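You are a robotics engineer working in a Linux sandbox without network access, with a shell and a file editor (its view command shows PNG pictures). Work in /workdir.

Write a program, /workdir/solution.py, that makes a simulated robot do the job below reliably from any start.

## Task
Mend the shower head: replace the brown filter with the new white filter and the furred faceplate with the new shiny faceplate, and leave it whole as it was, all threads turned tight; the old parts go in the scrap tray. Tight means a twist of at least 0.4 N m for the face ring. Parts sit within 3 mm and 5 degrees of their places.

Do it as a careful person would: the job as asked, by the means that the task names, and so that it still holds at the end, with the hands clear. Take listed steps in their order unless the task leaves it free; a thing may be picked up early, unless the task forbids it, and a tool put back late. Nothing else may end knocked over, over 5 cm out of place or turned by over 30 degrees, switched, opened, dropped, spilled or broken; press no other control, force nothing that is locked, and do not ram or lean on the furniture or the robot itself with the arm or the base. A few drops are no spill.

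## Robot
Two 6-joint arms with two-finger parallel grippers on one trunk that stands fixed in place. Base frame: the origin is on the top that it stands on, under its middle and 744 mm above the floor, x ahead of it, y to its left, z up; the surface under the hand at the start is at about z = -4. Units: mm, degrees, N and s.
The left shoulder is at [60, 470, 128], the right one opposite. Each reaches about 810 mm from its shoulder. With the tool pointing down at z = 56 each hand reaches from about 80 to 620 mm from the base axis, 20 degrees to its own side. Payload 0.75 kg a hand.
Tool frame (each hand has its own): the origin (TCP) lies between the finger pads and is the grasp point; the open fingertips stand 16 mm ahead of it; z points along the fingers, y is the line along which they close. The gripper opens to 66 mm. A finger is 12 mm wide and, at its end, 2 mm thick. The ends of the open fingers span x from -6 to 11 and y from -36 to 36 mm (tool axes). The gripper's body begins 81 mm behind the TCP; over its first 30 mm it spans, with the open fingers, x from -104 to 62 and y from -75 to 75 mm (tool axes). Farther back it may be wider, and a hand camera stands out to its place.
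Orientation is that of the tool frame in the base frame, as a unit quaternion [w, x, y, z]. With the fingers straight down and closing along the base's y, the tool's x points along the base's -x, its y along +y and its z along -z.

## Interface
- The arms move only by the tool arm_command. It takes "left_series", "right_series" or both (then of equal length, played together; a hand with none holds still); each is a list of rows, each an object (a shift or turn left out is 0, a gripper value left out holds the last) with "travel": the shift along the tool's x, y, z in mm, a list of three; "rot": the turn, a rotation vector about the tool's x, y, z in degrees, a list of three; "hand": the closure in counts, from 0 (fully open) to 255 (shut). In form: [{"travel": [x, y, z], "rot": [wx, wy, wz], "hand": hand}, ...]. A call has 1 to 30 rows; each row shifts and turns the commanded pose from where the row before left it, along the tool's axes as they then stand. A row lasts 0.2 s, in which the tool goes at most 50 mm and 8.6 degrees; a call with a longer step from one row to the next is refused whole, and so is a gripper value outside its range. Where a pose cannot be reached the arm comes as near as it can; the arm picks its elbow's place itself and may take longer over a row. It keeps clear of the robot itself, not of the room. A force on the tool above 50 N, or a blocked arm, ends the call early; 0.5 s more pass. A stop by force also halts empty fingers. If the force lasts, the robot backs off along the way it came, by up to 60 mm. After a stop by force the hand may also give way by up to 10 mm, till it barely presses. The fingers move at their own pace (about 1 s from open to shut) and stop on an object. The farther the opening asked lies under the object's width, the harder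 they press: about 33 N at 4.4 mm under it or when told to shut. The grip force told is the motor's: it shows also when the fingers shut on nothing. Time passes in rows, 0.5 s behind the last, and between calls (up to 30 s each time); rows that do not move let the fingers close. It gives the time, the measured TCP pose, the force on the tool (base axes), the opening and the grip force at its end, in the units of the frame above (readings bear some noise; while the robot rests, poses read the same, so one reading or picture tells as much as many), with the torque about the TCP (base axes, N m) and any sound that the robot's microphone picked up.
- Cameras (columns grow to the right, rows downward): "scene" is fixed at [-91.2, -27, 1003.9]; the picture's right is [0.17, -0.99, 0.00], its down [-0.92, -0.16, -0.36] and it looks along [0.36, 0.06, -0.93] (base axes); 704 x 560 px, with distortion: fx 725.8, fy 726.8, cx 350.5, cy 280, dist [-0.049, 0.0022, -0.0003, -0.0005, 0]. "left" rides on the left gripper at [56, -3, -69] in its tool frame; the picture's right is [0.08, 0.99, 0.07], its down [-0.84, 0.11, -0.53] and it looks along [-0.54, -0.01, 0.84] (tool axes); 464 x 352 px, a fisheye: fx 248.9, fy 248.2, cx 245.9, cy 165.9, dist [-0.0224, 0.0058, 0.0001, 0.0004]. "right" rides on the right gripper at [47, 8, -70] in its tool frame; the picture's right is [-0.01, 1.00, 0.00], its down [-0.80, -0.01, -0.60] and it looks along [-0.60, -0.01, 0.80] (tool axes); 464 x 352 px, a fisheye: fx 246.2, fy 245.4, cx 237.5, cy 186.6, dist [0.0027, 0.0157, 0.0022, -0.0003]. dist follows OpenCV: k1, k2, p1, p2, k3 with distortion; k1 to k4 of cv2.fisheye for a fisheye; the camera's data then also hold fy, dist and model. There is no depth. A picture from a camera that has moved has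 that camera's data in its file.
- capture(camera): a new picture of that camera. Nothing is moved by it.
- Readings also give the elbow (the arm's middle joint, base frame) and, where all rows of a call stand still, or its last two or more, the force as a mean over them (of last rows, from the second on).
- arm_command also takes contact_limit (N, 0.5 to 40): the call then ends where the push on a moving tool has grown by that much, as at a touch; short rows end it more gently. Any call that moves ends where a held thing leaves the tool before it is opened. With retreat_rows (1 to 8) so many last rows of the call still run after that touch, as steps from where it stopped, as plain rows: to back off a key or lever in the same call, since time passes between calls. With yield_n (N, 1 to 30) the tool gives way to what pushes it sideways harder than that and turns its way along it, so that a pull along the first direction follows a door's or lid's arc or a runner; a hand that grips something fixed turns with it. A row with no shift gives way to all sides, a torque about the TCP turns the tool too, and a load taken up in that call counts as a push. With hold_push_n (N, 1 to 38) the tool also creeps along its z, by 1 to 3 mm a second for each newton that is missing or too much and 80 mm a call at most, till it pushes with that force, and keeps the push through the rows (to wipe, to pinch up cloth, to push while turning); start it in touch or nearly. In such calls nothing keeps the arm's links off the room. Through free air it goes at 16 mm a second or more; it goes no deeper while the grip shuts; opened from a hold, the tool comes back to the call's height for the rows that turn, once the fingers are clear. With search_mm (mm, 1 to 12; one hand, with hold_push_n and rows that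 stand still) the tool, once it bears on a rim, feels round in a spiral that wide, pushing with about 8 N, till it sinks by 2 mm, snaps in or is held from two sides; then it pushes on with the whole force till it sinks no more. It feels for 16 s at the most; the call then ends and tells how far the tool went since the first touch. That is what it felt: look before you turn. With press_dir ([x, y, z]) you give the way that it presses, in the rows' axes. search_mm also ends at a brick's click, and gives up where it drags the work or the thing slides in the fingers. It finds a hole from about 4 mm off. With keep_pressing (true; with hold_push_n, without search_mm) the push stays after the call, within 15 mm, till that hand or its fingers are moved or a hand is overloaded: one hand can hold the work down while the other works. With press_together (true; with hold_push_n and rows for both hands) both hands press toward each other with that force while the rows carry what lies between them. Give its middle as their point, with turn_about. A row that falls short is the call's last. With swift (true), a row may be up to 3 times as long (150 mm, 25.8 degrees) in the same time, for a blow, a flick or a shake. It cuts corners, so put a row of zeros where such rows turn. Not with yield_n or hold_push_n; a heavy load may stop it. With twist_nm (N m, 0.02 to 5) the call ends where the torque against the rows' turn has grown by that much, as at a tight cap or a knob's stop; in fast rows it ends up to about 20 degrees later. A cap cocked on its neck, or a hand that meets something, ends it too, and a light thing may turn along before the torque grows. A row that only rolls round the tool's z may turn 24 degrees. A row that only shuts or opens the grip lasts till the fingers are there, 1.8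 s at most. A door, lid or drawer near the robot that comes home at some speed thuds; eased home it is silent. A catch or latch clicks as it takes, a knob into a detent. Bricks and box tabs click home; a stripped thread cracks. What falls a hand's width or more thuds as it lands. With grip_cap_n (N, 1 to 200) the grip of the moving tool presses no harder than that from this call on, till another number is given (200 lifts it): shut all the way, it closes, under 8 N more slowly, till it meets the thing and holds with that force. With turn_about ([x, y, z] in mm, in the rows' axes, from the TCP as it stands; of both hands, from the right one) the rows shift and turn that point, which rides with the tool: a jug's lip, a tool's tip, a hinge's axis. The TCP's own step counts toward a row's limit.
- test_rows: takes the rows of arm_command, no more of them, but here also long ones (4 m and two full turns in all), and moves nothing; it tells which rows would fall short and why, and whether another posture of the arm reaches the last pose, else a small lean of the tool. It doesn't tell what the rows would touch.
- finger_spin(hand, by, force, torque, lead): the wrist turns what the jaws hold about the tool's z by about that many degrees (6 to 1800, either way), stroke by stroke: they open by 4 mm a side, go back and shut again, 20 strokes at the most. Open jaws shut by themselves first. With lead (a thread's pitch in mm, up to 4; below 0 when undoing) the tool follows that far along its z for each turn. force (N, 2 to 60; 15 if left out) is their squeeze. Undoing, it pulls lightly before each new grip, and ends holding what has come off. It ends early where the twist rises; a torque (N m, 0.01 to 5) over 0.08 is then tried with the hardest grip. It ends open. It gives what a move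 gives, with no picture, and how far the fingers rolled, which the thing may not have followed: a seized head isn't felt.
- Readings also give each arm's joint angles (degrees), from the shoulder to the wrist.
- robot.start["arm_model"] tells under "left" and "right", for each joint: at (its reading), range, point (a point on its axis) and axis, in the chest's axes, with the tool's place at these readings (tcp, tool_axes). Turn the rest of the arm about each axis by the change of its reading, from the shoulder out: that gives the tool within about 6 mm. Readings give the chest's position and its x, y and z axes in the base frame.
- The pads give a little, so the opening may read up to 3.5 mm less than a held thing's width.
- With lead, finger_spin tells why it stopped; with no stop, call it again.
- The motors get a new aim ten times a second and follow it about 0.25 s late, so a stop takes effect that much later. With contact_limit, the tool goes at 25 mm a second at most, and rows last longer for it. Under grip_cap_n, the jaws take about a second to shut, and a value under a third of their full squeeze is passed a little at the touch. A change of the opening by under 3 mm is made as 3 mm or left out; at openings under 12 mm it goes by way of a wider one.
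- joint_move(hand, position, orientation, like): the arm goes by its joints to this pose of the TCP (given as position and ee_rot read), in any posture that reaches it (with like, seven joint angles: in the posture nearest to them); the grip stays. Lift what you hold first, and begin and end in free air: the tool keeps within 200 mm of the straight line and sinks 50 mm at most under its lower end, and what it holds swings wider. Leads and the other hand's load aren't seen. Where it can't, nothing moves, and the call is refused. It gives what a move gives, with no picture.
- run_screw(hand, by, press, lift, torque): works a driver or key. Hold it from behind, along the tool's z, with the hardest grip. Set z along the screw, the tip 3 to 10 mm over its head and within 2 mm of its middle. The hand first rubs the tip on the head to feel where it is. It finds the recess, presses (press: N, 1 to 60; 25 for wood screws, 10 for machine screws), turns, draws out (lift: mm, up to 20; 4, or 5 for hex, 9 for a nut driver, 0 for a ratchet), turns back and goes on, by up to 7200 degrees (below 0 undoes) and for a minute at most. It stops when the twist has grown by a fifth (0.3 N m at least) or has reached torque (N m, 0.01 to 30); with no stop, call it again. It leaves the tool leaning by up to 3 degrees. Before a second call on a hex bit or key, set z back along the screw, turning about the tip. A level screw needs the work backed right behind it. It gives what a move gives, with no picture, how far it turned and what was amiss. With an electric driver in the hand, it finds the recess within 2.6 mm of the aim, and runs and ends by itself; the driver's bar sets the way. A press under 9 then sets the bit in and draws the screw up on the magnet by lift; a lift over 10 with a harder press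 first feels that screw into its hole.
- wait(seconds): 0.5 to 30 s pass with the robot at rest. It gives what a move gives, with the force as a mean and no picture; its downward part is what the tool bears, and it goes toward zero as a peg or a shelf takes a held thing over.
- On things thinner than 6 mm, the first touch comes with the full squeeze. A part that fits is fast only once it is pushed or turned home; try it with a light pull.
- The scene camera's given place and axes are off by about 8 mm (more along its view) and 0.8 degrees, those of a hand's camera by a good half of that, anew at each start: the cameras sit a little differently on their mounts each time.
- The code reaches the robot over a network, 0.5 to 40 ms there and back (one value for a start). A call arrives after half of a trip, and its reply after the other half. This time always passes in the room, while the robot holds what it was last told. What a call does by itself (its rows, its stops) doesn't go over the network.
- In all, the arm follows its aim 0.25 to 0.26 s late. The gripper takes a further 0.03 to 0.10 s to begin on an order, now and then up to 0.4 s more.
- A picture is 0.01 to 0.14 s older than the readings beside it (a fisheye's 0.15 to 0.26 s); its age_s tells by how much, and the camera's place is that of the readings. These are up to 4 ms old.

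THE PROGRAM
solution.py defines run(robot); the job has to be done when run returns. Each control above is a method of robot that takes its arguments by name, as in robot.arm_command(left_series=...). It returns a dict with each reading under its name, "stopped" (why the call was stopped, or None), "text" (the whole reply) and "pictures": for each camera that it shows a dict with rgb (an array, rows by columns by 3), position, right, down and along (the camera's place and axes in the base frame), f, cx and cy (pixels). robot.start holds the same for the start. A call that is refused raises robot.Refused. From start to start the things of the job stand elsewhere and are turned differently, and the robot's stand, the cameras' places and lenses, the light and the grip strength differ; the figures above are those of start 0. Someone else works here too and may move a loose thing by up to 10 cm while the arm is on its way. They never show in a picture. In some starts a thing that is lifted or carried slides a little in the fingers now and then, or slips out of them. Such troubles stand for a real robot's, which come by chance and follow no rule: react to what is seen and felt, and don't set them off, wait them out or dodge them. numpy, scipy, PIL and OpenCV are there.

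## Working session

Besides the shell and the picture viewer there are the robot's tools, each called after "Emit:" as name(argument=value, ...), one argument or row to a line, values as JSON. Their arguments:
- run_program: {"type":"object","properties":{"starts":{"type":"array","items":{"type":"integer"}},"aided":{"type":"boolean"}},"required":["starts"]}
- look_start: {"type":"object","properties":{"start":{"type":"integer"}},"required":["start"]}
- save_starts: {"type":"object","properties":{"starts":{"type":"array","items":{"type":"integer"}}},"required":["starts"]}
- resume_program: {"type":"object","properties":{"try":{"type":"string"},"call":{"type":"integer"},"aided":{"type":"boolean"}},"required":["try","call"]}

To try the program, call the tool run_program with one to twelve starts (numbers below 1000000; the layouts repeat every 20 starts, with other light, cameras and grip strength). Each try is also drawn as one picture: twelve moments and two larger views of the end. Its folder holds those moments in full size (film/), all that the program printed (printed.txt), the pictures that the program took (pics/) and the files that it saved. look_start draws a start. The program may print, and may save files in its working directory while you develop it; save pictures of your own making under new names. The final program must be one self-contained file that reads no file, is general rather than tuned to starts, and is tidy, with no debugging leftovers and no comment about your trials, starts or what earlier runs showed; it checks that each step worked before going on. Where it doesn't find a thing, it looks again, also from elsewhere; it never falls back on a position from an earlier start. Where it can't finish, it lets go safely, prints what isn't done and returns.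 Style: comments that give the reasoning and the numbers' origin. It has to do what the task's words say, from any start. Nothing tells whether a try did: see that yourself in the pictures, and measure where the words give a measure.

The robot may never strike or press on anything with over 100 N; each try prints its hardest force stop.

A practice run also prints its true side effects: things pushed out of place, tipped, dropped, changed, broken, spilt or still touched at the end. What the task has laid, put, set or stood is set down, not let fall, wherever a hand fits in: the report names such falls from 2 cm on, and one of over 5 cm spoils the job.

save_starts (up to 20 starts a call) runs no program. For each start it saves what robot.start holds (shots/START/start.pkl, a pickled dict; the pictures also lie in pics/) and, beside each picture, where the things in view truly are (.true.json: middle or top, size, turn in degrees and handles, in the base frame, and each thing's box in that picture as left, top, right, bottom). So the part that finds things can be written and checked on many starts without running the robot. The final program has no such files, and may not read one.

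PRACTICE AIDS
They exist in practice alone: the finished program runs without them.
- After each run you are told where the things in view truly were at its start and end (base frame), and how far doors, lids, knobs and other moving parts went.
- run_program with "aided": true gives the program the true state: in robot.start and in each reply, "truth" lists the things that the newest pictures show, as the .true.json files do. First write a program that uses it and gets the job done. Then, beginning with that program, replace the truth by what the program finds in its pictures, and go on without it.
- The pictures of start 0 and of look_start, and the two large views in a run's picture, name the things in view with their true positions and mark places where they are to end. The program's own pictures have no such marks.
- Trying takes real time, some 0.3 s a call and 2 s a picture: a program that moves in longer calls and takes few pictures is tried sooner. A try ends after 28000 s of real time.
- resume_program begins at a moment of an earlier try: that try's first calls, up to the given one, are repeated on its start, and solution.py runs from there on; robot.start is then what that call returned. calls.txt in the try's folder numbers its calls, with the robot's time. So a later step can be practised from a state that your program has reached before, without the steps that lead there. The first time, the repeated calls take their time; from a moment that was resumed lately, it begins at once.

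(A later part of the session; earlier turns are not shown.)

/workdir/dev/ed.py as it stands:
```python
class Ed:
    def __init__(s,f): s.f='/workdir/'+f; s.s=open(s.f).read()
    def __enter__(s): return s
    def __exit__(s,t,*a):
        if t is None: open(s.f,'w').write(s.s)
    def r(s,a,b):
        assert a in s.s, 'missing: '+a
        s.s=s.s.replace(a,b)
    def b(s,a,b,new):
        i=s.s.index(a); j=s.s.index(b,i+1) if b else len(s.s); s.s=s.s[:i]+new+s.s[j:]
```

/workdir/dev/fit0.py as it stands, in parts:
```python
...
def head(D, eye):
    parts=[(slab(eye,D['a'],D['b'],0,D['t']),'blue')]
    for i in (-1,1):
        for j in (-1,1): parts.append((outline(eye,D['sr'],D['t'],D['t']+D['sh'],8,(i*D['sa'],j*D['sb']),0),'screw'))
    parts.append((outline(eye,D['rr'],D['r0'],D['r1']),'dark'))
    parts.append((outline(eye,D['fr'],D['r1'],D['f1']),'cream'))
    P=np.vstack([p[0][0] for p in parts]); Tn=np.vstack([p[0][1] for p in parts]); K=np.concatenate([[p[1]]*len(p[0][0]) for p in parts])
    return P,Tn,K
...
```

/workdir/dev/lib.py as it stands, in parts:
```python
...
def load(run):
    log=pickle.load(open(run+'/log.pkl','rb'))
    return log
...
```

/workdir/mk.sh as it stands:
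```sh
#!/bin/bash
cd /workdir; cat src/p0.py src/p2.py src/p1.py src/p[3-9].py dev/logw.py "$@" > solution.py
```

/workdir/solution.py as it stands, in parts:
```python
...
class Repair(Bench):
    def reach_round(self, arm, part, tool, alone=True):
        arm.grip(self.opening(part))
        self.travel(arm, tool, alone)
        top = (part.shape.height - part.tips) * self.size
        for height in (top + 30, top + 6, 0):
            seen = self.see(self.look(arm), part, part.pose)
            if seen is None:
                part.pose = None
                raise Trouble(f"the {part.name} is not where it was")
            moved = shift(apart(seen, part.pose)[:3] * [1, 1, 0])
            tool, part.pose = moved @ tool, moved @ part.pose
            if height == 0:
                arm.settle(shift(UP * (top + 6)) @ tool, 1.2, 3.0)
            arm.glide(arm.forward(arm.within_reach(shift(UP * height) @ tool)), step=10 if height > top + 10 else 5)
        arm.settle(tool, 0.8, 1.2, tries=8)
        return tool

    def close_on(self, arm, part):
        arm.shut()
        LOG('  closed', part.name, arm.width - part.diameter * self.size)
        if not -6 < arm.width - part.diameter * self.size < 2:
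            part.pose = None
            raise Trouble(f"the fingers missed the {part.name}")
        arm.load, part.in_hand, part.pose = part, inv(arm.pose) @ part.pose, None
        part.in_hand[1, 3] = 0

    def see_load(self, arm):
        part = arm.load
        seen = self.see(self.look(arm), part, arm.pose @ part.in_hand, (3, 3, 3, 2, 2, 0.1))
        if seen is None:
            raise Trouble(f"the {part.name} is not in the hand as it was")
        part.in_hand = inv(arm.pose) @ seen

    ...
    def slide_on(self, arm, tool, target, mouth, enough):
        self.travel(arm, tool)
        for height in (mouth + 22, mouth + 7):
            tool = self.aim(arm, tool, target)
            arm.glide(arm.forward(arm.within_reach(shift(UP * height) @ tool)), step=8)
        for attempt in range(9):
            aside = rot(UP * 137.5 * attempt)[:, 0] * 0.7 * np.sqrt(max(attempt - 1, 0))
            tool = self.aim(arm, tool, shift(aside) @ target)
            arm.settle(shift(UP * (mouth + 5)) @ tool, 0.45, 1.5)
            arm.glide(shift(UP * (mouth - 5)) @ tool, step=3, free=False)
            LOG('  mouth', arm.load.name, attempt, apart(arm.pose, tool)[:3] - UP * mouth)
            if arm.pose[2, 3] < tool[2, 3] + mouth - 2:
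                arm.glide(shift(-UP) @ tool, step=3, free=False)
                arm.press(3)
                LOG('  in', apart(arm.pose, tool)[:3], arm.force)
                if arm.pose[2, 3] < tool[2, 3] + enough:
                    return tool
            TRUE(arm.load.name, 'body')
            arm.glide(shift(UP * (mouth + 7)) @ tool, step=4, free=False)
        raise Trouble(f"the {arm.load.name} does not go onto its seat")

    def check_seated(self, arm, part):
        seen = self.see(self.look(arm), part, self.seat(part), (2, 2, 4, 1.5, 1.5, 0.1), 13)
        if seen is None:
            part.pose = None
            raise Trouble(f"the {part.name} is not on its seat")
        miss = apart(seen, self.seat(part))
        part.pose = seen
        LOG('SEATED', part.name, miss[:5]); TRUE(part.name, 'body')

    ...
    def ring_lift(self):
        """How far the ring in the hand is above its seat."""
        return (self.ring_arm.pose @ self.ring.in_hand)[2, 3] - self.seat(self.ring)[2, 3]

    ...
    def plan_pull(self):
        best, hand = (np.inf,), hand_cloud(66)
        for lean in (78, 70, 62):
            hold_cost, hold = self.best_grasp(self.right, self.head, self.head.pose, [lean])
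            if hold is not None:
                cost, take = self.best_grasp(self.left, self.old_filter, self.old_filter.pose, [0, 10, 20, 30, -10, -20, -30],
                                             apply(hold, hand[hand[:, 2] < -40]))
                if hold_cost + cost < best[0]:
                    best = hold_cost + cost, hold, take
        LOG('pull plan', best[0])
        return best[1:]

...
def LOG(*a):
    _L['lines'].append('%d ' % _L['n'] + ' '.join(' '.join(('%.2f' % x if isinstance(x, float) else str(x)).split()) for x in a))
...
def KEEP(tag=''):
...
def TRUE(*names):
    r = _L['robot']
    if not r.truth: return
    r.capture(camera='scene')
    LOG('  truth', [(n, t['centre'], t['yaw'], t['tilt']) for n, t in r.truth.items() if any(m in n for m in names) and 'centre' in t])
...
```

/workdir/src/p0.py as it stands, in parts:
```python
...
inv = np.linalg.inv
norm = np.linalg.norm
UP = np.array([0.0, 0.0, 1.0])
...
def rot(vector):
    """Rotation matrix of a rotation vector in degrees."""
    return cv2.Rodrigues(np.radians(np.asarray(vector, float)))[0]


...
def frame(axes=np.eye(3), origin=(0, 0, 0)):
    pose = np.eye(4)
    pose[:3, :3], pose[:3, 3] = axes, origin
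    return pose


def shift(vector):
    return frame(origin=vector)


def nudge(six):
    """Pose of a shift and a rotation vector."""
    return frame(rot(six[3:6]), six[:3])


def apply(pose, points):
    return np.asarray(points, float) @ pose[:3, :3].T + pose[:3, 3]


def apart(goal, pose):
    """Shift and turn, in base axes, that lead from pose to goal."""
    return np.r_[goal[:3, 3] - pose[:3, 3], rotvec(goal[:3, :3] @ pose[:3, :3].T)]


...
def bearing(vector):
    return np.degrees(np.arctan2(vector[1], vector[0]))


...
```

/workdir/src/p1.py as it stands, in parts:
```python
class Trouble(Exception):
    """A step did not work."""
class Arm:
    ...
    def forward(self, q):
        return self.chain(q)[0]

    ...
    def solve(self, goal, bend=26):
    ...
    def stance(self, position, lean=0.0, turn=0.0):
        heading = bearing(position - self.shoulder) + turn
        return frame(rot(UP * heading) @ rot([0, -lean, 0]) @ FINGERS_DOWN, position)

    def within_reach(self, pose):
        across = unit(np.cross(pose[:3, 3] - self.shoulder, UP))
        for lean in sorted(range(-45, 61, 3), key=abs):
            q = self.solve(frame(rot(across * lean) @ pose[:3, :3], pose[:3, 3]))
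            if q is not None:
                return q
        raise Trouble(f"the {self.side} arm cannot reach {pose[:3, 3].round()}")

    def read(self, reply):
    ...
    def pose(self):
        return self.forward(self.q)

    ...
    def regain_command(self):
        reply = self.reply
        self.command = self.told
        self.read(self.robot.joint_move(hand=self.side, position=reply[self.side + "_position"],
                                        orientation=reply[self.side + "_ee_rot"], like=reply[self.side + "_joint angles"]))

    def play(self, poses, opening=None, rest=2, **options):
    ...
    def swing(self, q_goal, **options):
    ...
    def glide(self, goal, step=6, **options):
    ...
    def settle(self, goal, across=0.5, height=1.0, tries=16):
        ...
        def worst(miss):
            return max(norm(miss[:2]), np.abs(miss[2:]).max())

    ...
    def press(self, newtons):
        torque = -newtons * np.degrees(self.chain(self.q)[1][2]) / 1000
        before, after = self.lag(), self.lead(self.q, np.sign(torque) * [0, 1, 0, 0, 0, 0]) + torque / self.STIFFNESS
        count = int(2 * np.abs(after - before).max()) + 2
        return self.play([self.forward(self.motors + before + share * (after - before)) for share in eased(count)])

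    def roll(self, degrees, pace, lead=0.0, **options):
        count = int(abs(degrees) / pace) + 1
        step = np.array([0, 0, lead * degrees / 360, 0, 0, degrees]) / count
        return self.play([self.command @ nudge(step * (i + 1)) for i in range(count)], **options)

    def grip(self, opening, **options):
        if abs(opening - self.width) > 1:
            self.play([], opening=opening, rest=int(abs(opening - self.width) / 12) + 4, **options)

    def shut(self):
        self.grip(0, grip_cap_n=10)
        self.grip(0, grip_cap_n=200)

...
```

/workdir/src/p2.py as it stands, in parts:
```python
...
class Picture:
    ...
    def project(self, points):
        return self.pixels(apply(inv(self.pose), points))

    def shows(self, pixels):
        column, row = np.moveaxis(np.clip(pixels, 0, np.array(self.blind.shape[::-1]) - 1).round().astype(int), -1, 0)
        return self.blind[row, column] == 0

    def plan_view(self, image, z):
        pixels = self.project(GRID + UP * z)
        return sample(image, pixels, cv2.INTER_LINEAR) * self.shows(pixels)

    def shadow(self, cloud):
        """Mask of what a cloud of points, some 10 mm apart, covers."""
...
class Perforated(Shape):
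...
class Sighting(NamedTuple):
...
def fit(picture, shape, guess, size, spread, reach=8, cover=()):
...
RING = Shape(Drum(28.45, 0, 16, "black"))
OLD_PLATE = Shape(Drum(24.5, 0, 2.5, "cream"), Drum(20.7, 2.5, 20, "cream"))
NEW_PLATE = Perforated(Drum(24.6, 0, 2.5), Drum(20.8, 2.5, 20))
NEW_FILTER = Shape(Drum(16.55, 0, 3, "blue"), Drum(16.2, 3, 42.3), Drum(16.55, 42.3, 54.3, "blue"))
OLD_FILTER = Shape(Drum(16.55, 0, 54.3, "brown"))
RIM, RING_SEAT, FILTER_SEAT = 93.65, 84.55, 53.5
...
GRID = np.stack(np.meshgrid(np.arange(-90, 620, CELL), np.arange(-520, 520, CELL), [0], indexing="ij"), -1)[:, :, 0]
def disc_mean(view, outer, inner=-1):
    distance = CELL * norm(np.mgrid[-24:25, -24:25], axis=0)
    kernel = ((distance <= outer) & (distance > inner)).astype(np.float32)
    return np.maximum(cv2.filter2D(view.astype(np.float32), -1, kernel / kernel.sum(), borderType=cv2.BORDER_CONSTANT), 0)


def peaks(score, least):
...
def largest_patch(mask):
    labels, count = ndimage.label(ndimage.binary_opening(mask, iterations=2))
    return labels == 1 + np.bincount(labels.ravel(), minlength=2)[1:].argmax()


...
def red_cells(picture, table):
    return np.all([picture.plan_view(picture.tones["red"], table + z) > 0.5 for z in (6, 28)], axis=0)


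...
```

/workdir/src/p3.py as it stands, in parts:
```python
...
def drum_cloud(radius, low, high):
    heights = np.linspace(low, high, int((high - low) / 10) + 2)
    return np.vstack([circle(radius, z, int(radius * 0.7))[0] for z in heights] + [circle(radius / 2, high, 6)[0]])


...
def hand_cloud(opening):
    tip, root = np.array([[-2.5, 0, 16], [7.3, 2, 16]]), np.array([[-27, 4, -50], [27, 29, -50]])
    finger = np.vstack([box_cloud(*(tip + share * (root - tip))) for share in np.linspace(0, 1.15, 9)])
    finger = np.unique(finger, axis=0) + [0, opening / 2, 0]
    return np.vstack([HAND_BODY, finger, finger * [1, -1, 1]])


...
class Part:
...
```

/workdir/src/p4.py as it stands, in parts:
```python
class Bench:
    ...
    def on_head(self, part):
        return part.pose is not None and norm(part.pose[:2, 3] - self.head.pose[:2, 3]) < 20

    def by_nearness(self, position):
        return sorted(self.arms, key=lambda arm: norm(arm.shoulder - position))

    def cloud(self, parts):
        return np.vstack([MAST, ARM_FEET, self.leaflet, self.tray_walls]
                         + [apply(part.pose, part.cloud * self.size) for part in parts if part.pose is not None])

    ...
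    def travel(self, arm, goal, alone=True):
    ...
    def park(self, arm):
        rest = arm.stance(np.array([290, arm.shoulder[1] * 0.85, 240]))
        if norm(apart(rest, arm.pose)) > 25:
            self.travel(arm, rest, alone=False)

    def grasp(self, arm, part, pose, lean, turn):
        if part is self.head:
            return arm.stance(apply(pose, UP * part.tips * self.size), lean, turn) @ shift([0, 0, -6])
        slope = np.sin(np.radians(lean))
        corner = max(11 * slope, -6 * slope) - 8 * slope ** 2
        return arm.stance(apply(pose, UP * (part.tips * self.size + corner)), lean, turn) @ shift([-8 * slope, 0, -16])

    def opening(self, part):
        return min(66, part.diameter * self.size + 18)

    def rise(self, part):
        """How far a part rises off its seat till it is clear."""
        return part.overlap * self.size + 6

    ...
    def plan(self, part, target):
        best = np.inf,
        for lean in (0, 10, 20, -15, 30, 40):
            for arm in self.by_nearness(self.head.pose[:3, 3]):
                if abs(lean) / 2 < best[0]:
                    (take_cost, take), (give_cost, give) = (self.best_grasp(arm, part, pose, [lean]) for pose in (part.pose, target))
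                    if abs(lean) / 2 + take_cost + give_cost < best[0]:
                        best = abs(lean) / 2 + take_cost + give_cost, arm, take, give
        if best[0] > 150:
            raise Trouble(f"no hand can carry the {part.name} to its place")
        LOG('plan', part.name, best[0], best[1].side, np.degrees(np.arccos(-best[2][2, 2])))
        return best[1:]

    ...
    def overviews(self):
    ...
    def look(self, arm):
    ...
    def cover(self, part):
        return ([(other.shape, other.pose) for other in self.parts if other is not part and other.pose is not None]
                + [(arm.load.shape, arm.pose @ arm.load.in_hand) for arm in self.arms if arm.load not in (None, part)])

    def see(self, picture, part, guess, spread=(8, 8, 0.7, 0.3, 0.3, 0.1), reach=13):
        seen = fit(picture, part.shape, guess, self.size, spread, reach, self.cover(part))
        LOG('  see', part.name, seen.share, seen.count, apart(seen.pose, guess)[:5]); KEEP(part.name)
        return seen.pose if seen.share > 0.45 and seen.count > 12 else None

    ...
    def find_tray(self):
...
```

```bash
cd /workdir && cat > /tmp/e.py <<'E'
import sys; sys.path.insert(0,'dev')
from ed import Ed
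with Ed('src/p0.py') as e:
    e.r('''def eased(count):''','''def tilt(pose):
    """Angle between a pose's z and the vertical."""
    return np.degrees(np.arccos(np.clip(pose[2, 2], -1, 1)))


def eased(count):''')
with Ed('src/p2.py') as e:
    e.r('''    pivot, scale = shift(UP * shape.height * size), np.diag''','''    pivot, scale = shift(apply(guess, UP * shape.height * size)), np.diag''')
    e.r('return guess @ pivot @ nudge(x) @ inv(pivot)','return pivot @ nudge(x) @ inv(pivot) @ guess')
    e.r('''class Shape:
''','''class Shape:
    enough = 0.5

''')
    e.r('''class Perforated(Shape):
''','''class Perforated(Shape):
    enough = 0.87
''')
with Ed('src/p1.py') as e:
    e.r('if worst(miss) < 1:','if worst(miss) < max(1, i / 6):')
    e.r("LOG('   settle', i, tries, apart(goal, self.pose))","if i >= tries - 1: LOG('   settle', i, tries, apart(goal, self.pose))")
with Ed('src/p3.py') as e:
    e.b('class Part:',None,'''class Part:
    def __init__(self, name, shape, tone, diameter, tips, seat=0.0, overlap=0.0, waist=0.0):
        self.name, self.shape, self.tone = name, shape, tone
        self.diameter, self.tips, self.seat, self.overlap, self.waist = diameter, tips, seat, overlap, waist
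        drums = [piece for piece in shape.pieces if isinstance(piece, Drum)]
        self.radius = max(drum.radius for drum in drums)
        self.cloud = np.vstack([drum_cloud(drum.radius, drum.low, drum.high) + [*drum.centre, 0] for drum in drums])
        self.pose = None
        self.in_hand = None


def quarters(pose):
    """0 for a part that stands upright, 1 on its side, 2 upside down."""
    return round(tilt(pose) / 90)
''')
with Ed('src/p4.py') as e:
    e.b('        self.ring = Part(','        self.parts =','''        self.ring = Part("face ring", RING, "black", 56.9, 2.5, RING_SEAT, 29.2, 6)
        self.old_plate = Part("furred faceplate", OLD_PLATE, "cream", 41.6, 8, RIM, 14.2, 1.5)
        self.new_plate = Part("shiny faceplate", NEW_PLATE, "speckled", 41.6, 8, RIM, 14.2, 1.5)
        self.old_filter = Part("brown filter", OLD_FILTER, "brown", 34, 45, FILTER_SEAT, 40.2, 27)
        self.new_filter = Part("white filter", NEW_FILTER, "blue", 34, 44, FILTER_SEAT, 40.2, 27)
''')
    e.b('    def on_head(','    def by_nearness','''    def middle(self, part, pose):
        return apply(pose, UP * part.shape.height * self.size / 2)

    def resting(self, part, spot, turns=0, heading=0.0):
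        """Pose of a part that rests with its middle over spot, so many quarter turns from upright."""
        axes = rot(UP * heading) @ rot([0, 90 * turns, 0])
        half = part.shape.height / 2
        return frame(axes, spot + (UP * (part.radius if turns == 1 else half) - axes[:, 2] * half) * self.size)

    def over_head(self, pose):
        return norm(pose[:2, 3] - self.head.pose[:2, 3]) < 30

    def in_tray(self, point):
        return (np.abs(apply(inv(self.tray), point)[:2]) < self.tray_half).all()

''')
    e.b('    def grasp(','    def opening','''    def grasp(self, arm, part, pose, lean, turn):
        if quarters(pose):
            return arm.stance(apply(pose, UP * part.waist * self.size), lean, turn) @ shift([-2, 0, -11])
        point = apply(pose, UP * part.tips * self.size)
        if part is self.head:
            return arm.stance(point, lean, turn) @ shift([0, 0, -6])
        slope = np.sin(np.radians(lean))
        corner = max(11 * slope, -6 * slope) - 8 * slope ** 2
        return arm.stance(point + UP * corner, lean, turn) @ shift([-8 * slope, 0, -16])

''')
    e.r('part.diameter * self.size + 18','2 * part.radius * self.size + 18')
    e.b('    def best_grasp(','    # ---- calibration','''    def room(self, part, pose, *more):
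        others = [other for other in self.parts if other is not part and other.pose is not None
                  and not (self.over_head(pose) and self.over_head(other.pose))]
        return cKDTree(np.vstack([self.cloud(others), *more]))

    def best_grasp(self, arm, part, pose, leans, *more):
        room, hand = self.room(part, pose, *more), hand_cloud(self.opening(part))
        turns = range(-160, 161, 10)
        if quarters(pose) == 1:
            turns = [(bearing(pose[:3, 2]) - bearing(apply(pose, UP * part.waist) - arm.shoulder) + 180) % 360 - 180]
        best = 100, None
        for effort, lean, turn in sorted((abs(lean - leans[0]) / 2 + abs(turn) / 15 * (1 + abs(lean) / 20), lean, turn)
                                         for lean in leans for turn in turns):
            if effort >= best[0]:
                break
            tool = self.grasp(arm, part, pose, lean, turn)
            ends = tool, shift(UP * self.rise(part)) @ tool
            gap = min(room.query(apply(end, hand), distance_upper_bound=23)[0].min() for end in ends)
            cost = effort + max(0, 23 - gap) ** 2 / 4
            if cost < best[0] and all(arm.solve(end) is not None for end in ends):
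                best = cost, tool
        return best

    def plan(self, part, target, arms=None, leans=(0, 10, 20, -15, 30, 40)):
        best = 100, None
        for lean in leans:
            effort = abs(lean) / 3 + (lean / 10) ** 2
            for arm in arms or self.by_nearness(target[:3, 3]):
                if effort < best[0]:
                    (take_cost, take), (give_cost, give) = (self.best_grasp(arm, part, pose, [lean]) for pose in (part.pose, target))
                    if effort + take_cost + give_cost < best[0]:
                        best = effort + take_cost + give_cost, (arm, take, give)
        if best[1]: LOG('plan', part.name, best[0], best[1][0].side, 180 - tilt(best[1][1]))
        return best[1]

    def free_spots(self, arm, part):
        room, spots = cKDTree(self.cloud([other for other in self.parts if other is not part])), []
        for x in range(100, 400, 20):
            for y in range(-300, 301, 20):
                spot = np.array([x, y, self.table])
                gap = min(room.query(spot + UP * 15)[0], room.query(spot + UP * 110)[0] - 20)
                if not self.in_tray(spot) and 230 < norm(spot - arm.shoulder) < 540:
                    spots.append((norm(spot - self.head.pose[:3, 3]) + 0.3 * norm(spot - arm.shoulder) + 10 * max(0, 85 - gap), x, y))
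        return [np.array([x, y, self.table]) for _, x, y in sorted(spots)]

''')
    e.r("if norm(arm.pose[:2, 3] - self.head.pose[:2, 3]) < 30:","if self.over_head(arm.pose):")
    e.b('    def see(','    def note_tray','''    def see(self, picture, part, guesses, spread=(8, 8, 0.7, 0.3, 0.3, 0.1), reach=13):
        best = Sighting(None, part.shape.enough, 0)
        for guess in guesses:
            seen = fit(picture, part.shape, guess, self.size, spread, reach, self.cover(part))
            if seen.share > best.share and seen.count > 12:
                best = seen
                LOG('  see', part.name, seen.share, seen.count, apart(seen.pose, guesses[0])); KEEP(part.name)
            if best.share > 0.8 and best.count:
                break
        if not best.count: LOG('  unseen', part.name, seen.share); KEEP('no ' + part.name)
        return best.pose

    def see_on_head(self, picture, part):
        return self.see(picture, part, [shift(UP * z) @ self.seat(part) for z in (0, 8, 16, 28, 40)], (3, 3, 4, 2, 2, 0.1))

    def spots(self, picture, part):
        known = picture.shadow(self.cloud([other for other in self.parts if other is not part]))
        view = picture.plan_view(picture.tones[part.tone] * (1 - known), self.table + 0.8 * part.shape.height)
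        radius = part.diameter / 2
        return [spot + UP * self.table for spot in peaks(disc_mean(view, radius) - 1.5 * disc_mean(view, radius + 30, radius + 16), 0.25)]

    def recognise(self, picture, part):
        for spot in self.spots(picture, part):
            if norm(spot - picture.pose[:3, 3]) < 330:
                seen = self.see(picture, part, [shift(spot)], (8, 8, 2, 2, 2, 0.1), reach=20)
                if seen is not None:
                    return seen
        return None

    def look_at(self, part, pose):
        """A picture from above a place where the part may be, or None where no hand gets there."""
        for arm in self.by_nearness(pose[:3, 3]):
            tool = self.best_grasp(arm, part, shift(UP * (self.table + 110 - pose[2, 3])) @ pose, [0, 15, -15, 30])[1]
            if tool is not None:
                arm.grip(66)
                self.travel(arm, tool)
                return self.look(arm)
        return None

    def find(self, part):
        if part.pose is not None:
            return
        part.pose = self.see_on_head(self.look_at(part, self.seat(part)), part)
        if part.pose is not None:
            return
        for overview in self.overviews():
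            for spot in self.spots(overview, part):
                LOG('candidate', part.name, spot)
                picture = self.look_at(part, shift(spot))
                part.pose = picture and self.recognise(picture, part)
                if part.pose is not None:
                    return
        raise Trouble(f"the {part.name} is nowhere to be seen")

''')
E
python3 /tmp/e.py; cat > src/p5.py <<'E'


class Repair(Bench):
    # ---- taking and giving

    def reach_round(self, arm, part, tool, alone=True):
        arm.grip(self.opening(part))
        self.travel(arm, tool, alone)
        top = apply(part.pose, part.cloud * self.size)[:, 2].max() - apply(tool, [[-6, 0, 16], [11, 0, 16]])[:, 2].min()
        for height in (top + 30, top + 7, 0):
            picture = self.look(arm)
            if picture.shows(picture.project(self.middle(part, part.pose))):
                seen = self.see(picture, part, [part.pose])
                if seen is None:
                    part.pose = None
                    raise Trouble(f"the {part.name} is not where it was")
                moved = shift(apart(seen, part.pose)[:3] * [1, 1, 0])
                tool, part.pose = moved @ tool, moved @ part.pose
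            if height == 0:
                arm.settle(shift(UP * (top + 7)) @ tool, 1.2, 3.0)
            arm.glide(arm.forward(arm.within_reach(shift(UP * height) @ tool)), step=10 if height > top + 10 else 5)
        arm.settle(tool, 0.8, 1.2, tries=8)
        return tool

    def close_on(self, arm, part):
        arm.shut()
        excess = arm.width - (2 * part.radius if quarters(part.pose) else part.diameter) * self.size
        LOG('  closed', part.name, excess)
        if not -6 < excess < 2:
            part.pose = None
            part.tips += 2 * (0 < excess < 20 and part is not self.ring)
            raise Trouble(f"the fingers missed the {part.name}")
        arm.load, part.in_hand, part.pose = part, inv(arm.pose) @ part.pose, None
        part.in_hand[1, 3] = 0

    def pick(self, arm, part, tool):
        tool = self.reach_round(arm, part, tool)
        self.close_on(arm, part)
        arm.glide(shift(UP * self.rise(part)) @ tool, step=4)

    def see_load(self, arm):
        part = arm.load
        guesses = [arm.pose @ shift(UP * 10) @ nudge([0, 0, slide, 0, turn, 0]) @ shift(UP * -10) @ part.in_hand
                   for turn in (0, 15, -15, 30, -30) for slide in (0, 5)]
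        seen = self.see(self.look(arm), part, guesses, (3, 3, 3, 3, 3, 0.1))
        if seen is None:
            raise Trouble(f"the {part.name} is not in the hand as it was")
        part.in_hand = inv(arm.pose) @ seen

    def aim(self, arm, tool, target):
        axis = (tool @ arm.load.in_hand)[:3, 2]
        tool = frame(rot(np.degrees(np.cross(axis, target[:3, 2])))) @ tool
        return shift(apart(target, tool @ arm.load.in_hand)[:3]) @ tool

    def let_go(self, arm):
        part = arm.load
        arm.press(0)
        arm.load, part.pose = None, arm.pose @ part.in_hand
        arm.grip(self.opening(part))

    def lower(self, arm, tool):
        for depth in range(-2, 20, 3):
            arm.glide(shift(UP * -depth) @ tool, step=3, free=False)
            if arm.pose[2, 3] > tool[2, 3] - depth + 2.0:
                break
        LOG('  down', arm.load.name, depth, apart(arm.pose, tool)[:3], arm.force)
        self.let_go(arm)

    def set_down(self, arm, tool, target):
        part = arm.load
        self.travel(arm, tool, alone=False)
        for height in (40, 8):
            if self.in_tray(target[:3, 3]):
                self.check_tray(self.look(arm))
            self.see_load(arm)
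            tool = self.aim(arm, tool, target)
            arm.glide(arm.forward(arm.within_reach(shift(UP * height) @ tool)), step=10)
        self.lower(arm, tool)
        arm.glide(shift(UP * 30) @ arm.pose)
        part.pose = self.see(self.look(arm), part, [target])

    def check_tray(self, picture):
        cells = np.abs(apply(inv(self.tray), GRID[largest_patch(red_cells(picture, self.table))])[:, :2])
        outside = (cells > self.tray_half + 12).any(1)
        LOG('  tray cells', len(cells), outside.sum())
        if outside.sum() > 60 or len(cells) < 200:
            self.tray = None
            raise Trouble("the scrap tray is not where it was")

    def carry(self, part, spot, heading=None):
        """Put a part down at spot, lying as it does."""
        toward = bearing(spot - self.by_nearness(spot)[0].shoulder) if heading is None else heading
        target = self.resting(part, spot, quarters(part.pose), toward)
        arm, give = self.fetch(part, target)
        self.set_down(arm, give, target)
        self.find(part)

    def fetch(self, part, target, **choice):
        plan = self.plan(part, target, **choice)
        if plan is None:
            arm = (choice.get("arms") or self.by_nearness(target[:3, 3]))[0]
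            for spot in self.free_spots(arm, part)[:40:4]:
                relay = self.resting(part, spot, quarters(part.pose))
                plan = self.plan(part, relay)
                if plan:
                    arm, take, give = plan
                    self.pick(arm, part, take)
                    self.set_down(arm, give, relay)
                    self.find(part)
                    break
            plan = self.plan(part, target, **choice)
        if plan is None or quarters(part.pose) != quarters(target):
            raise Trouble(f"no hand can carry the {part.name} to its place")
        arm, take, give = plan
        self.pick(arm, part, take)
        return arm, give

    def stand_up(self, part):
        self.find(part)

    def slide_on(self, arm, tool, target, mouth, enough):
        self.travel(arm, tool)
        for height in (mouth + 22, mouth + 7):
            self.see_load(arm)
            tool = self.aim(arm, tool, target)
            arm.glide(arm.forward(arm.within_reach(shift(UP * height) @ tool)), step=8)
        for attempt in range(9):
            aside = rot(UP * 137.5 * attempt)[:, 0] * 0.7 * np.sqrt(max(attempt - 1, 0))
            self.see_load(arm)
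            tool = self.aim(arm, tool, shift(aside) @ target)
            arm.settle(shift(UP * (mouth + 5)) @ tool, 0.45, 1.5)
            arm.glide(shift(UP * (mouth - 5)) @ tool, step=3, free=False)
            LOG('  mouth', arm.load.name, attempt, apart(arm.pose, tool)[:3] - UP * mouth)
            if arm.pose[2, 3] < tool[2, 3] + mouth - 2:
                arm.glide(shift(-UP) @ tool, step=3, free=False)
                arm.press(3)
                LOG('  in', apart(arm.pose, tool)[:3], arm.force)
                if arm.pose[2, 3] < tool[2, 3] + enough:
                    return
            TRUE(arm.load.name, 'body')
            arm.glide(shift(UP * (mouth + 7)) @ tool, step=4, free=False)
        raise Trouble(f"the {arm.load.name} does not go onto its seat")

    def sits(self, part, within):
        miss = apart(part.pose, self.seat(part))
        LOG('SITS', part.name, miss[:3], tilt(part.pose), within)
        return norm(miss[:2]) < 3 + within / 5 and miss[2] < within and tilt(part.pose) < 4 + within / 2

    def check_seated(self, arm, part, within):
        arm.glide(arm.forward(arm.within_reach(shift(UP * 30) @ arm.pose)))
        arm.grip(66)
        part.pose = self.see_on_head(self.look(arm), part)
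        TRUE(part.name, 'body')
        if part.pose is None or not self.sits(part, within):
            raise Trouble(f"the {part.name} is not on its seat")

    # ---- the face ring

    @property
    def ring_arm(self):
        return self.by_nearness(self.head.pose[:3, 3])[0]

    def grip_ring(self, turn):
        arm, ring = self.ring_arm, self.ring
        if arm.load:
            self.let_go(arm)
            ring.pose = shift(ring.pose[:3, 3])
            arm.swing(arm.within_reach(self.grasp(arm, ring, ring.pose, 0, turn)))
            seen = self.see(self.look(arm), ring, [ring.pose], (2, 2, 3, 1.5, 1.5, 0.1))
            if seen is not None:
                ring.pose = shift(seen[:3, 3])
            arm.settle(self.grasp(arm, ring, ring.pose, 0, turn), 0.7, 1.2, tries=8)
        else:
            self.reach_round(arm, ring, self.grasp(arm, ring, ring.pose, 0, turn))
        self.close_on(arm, ring)

    def ring_lift(self):
        """How far the ring in the hand is above its seat."""
        return (self.ring_arm.pose @ self.ring.in_hand)[2, 3] - self.seat(self.ring)[2, 3]

    def ring_comes_free(self, arm):
        tool, seat = arm.pose, self.seat(self.old_plate)
        arm.glide(shift(UP * 9) @ tool, step=3, free=False)
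        holes = fit(self.look(arm), NEW_PLATE, seat, self.size, (2, 2, 6, 0.5, 0.5, 0.1), 20)
        LOG('trial', apart(arm.pose, tool)[:3], holes.share, apart(holes.pose, seat)[:3])
        if arm.pose[2, 3] > tool[2, 3] + 5 and holes.share > 0.5 and holes.pose[2, 3] < seat[2, 3] + 2.5:
            arm.glide(shift(UP * 30) @ tool, step=4)
            return True
        arm.glide(tool, step=3, free=False)
        return False

    def take_ring_off(self):
        arm, ring = self.ring_arm, self.ring
        self.find(ring)
        if not self.over_head(ring.pose):
            return
        for stroke in range(10):
            self.grip_ring(-160)
            arm.roll(-320, 8, 2 * self.size)
            LOG('undo', self.ring_lift(), arm.twist)
            if stroke >= 4 and self.ring_comes_free(arm):
                return self.set_down(arm, *self.place_aside(arm, ring))
        raise Trouble("the face ring does not come off")

    def place_aside(self, arm, part):
        for spot in self.free_spots(arm, part):
            tool = self.best_grasp(arm, part, shift(spot), [0])[1]
            if tool is not None:
                return tool, shift(spot)
        raise Trouble(f"there is no room for the {part.name}")

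    def tighten(self, arm, idle):
        self.grip_ring(30)
        twists = [0]
        while len(twists) < 40 and twists[-1] < 0.72:
            arm.roll(1.2, 2)
            twists.append(arm.twist - idle)
        LOG('tight', idle, np.array(twists))
        return max(twists) > 0.5

    def screw_ring_on(self):
        arm, ring = self.ring_arm, self.ring
        self.stand_up(ring)
        if not self.sits(ring, 13):
            target = shift([*apply(self.new_plate.pose, UP * 20 * self.size)[:2], self.table + 92 * self.size])
            self.fetch(ring, target, arms=[arm], leans=[0])
            self.slide_on(arm, self.grasp(arm, ring, target, 0, 0), target, 21.7 * self.size, 5)
            arm.roll(155, 4, 2 * self.size, twist_nm=0.35)
        idle = [0.15]
        for _ in range(12):
            self.grip_ring(160)
            arm.press(2)
            if arm.roll(320, 3, 2 * self.size, twist_nm=0.35) and arm.twist < 0.45:
                idle.append(arm.twist)
                LOG('screw', self.ring_lift(), arm.twist)
            elif self.tighten(arm, np.median(idle)):
                break
        else:
            raise Trouble("the face ring does not get tight")
        self.let_go(arm)
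        self.check_seated(arm, ring, 15)
        if not self.sits(ring, 2.5):
            self.take_ring_off()
            raise Trouble("the face ring got tight above its seat")

    # ---- the old parts

    def tray_spot(self, part):
        other = self.old_filter if part is self.old_plate else self.old_plate
        ends = apply(self.tray, [[side * 0.42 * self.tray_half[0], 0, 4] for side in (-1, 1)])
        return max(ends, key=lambda spot: norm(spot - self.middle(other, other.pose)))

    def scrap(self, part):
        self.find(part)
        if part is self.old_filter and self.sits(part, 25):
            self.pull_filter()
            self.find(part)
        if not self.in_tray(self.middle(part, part.pose)):
            self.carry(part, self.tray_spot(part))
        if not self.in_tray(self.middle(part, part.pose)):
            raise Trouble(f"the {part.name} is not in the scrap tray")

    def plan_pull(self):
        best, hand = (np.inf, None, None), hand_cloud(66)
        for lean in (78, 70, 62):
            hold_cost, hold = self.best_grasp(self.right, self.head, self.head.pose, [lean])
            if hold is not None:
                cost, take = self.best_grasp(self.left, self.old_filter, self.old_filter.pose, [0, 10, 20, 30, -10, -20, -30],
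                                             apply(hold, hand[hand[:, 2] < -40]))
                if take is not None and hold_cost + cost < best[0]:
                    best = hold_cost + cost, hold, take
        LOG('pull plan', best[0])
        if best[1] is None:
            raise Trouble("the two hands do not fit round the shower head")
        return best[1:]

    def hold_body(self, arm, tool):
        arm.grip(66)
        self.travel(arm, shift(UP * 120) @ tool)
        arm.glide(shift(UP * 45) @ tool, step=10)
        seen = self.see(arm.look(), self.old_filter, [self.old_filter.pose], (3, 3, 3, 0.3, 0.3, 0.1), 30)
        if seen is not None:
            tool = tool @ shift([0, apart(seen, self.old_filter.pose)[:3] @ tool[:3, 1], 0])
        arm.glide(tool)
        arm.settle(tool, 0.8, 2.0)
        arm.shut()
        if abs(arm.width - self.head.diameter * self.size) > 5:
            raise Trouble("the fingers missed the body of the shower head")
        arm.press(10)
        LOG('hold', arm.width - 50 * self.size, (inv(tool) @ arm.pose)[:3, 3], arm.force)

    def pull_filter(self):
        part, arm, holder = self.old_filter, self.left, self.right
        hold, take = self.plan_pull()
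        target = shift(self.tray_spot(part))
        lean = np.degrees(np.arcsin(-take[2, 0]))
        give = self.best_grasp(arm, part, target, [lean])[1]
        if give is None:
            raise Trouble("the left hand does not get into the scrap tray")
        self.hold_body(holder, hold)
        take = self.reach_round(arm, part, take, alone=False)
        self.close_on(arm, part)
        start = arm.command
        for height in range(8, 110, 8):
            arm.play([shift(UP * (height - 4)) @ start, shift(UP * height) @ start])
            holder.read(arm.reply)
            if arm.pose[2, 3] - take[2, 3] > 22:
                break
            if arm.force[2] < -12:
                holder.press(min(-arm.force[2] + 2, 30))
            LOG('pull', height, apart(arm.pose, take)[:3], arm.force[2], apart(holder.pose, hold)[:3])
        else:
            raise Trouble("the brown filter is stuck")
        arm.glide(shift(UP * self.rise(part)) @ take, step=4)
        self.set_down(arm, give, target)
        self.withdraw(holder)

    def withdraw(self, arm):
        arm.press(0)
        arm.load = None
        arm.grip(66)
        if tilt(arm.pose) < 125:
            arm.glide(shift(UP * 110) @ arm.pose, step=10)
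        self.park(arm)

    # ---- the new parts

    def fit_filter(self):
        part = self.new_filter
        part.pose = None
        self.stand_up(part)
        if not self.sits(part, 20):
            arm, give = self.fetch(part, self.seat(part))
            self.slide_on(arm, give, self.seat(part), part.overlap * self.size, 18)
            self.let_go(arm)
            self.check_seated(arm, part, 20)
        arm = self.ring_arm
        top = arm.stance(apply(part.pose, UP * part.shape.height * self.size)) @ shift([-2, 0, -16])
        home = shift(UP * (self.seat(part)[2, 3] - part.pose[2, 3])) @ top
        self.travel(arm, top)
        self.look(arm)
        arm.grip(18)
        arm.glide(shift(UP * 6) @ top)
        arm.settle(shift(UP * 6) @ top, 1.0, 2.0)
        arm.glide(home, step=3, free=False)
        for newtons in (3, 12, 22, 32, 32):
            arm.press(newtons)
            LOG('home', newtons, apart(arm.pose, home)[:3], arm.force[2])
        arm.press(0)
        self.check_seated(arm, part, 2.5)

    def fit_plate(self):
        part = self.new_plate
        part.pose = None
        self.stand_up(part)
        if not self.sits(part, 2):
            target = shift([*apply(self.new_filter.pose, UP * 54 * self.size)[:2], self.seat(part)[2, 3]])
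            arm, give = self.fetch(part, target)
            self.slide_on(arm, give, target, part.overlap * self.size, 2.5)
            self.let_go(arm)
            self.check_seated(arm, part, 2)

    # ---- the whole job

    def recover(self):
        for arm in self.arms:
            arm.read(self.robot.wait(seconds=1))
            arm.regain_command()
        for arm in self.arms:
            part = arm.load
            if part and arm.width > 8:
                held = arm.pose @ part.in_hand
                if not (self.over_head(held) and held[2, 3] < self.seat(part)[2, 3] + part.overlap * self.size):
                    if self.tray is None:
                        self.withdraw(self.left if arm is self.right else self.right)
                        self.find_tray()
                    tool, target = self.place_aside(arm, part)
                    tool = self.aim(arm, tool, target)
                    self.travel(arm, tool, alone=False)
                    arm.glide(shift(UP * 15) @ tool, step=10)
                    self.lower(arm, tool)
                    part.pose = None
            self.withdraw(arm)

    def mend(self):
        steps = [("find the things", self.survey),
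                 ("take the face ring off", self.take_ring_off),
                 ("scrap the furred faceplate", lambda: self.scrap(self.old_plate)),
                 ("scrap the brown filter", lambda: self.scrap(self.old_filter)),
                 ("fit the white filter", self.fit_filter),
                 ("fit the shiny faceplate", self.fit_plate),
                 ("screw the face ring tight", self.screw_ring_on),
                 ("take the hands away", lambda: self.park(self.ring_arm))]
        failures = 0
        while steps and failures < 6:
            try:
                if failures:
                    self.recover()
                if failures < 5:
                    steps[0][1]()
                    steps, failures = steps[1:], 0
                else:
                    break
            except (Trouble, self.robot.Refused) as trouble:
                print(f"Could not {steps[0][0]}: {trouble}")
                LOG('TROUBLE', trouble); TRUE('')
                failures += 1
        print("Not done: " + "; ".join(name for name, _ in steps) if steps else "The shower head is mended.")
E
cat > dev/e5.py <<'E'
def main(robot):
    Repair(robot).mend(); LOG('END')
E
./mk.sh dev/e5.py; python3 -m pyflakes solution.py 2>&1 | head
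```

```text
python3.13: No module named pyflakes
```

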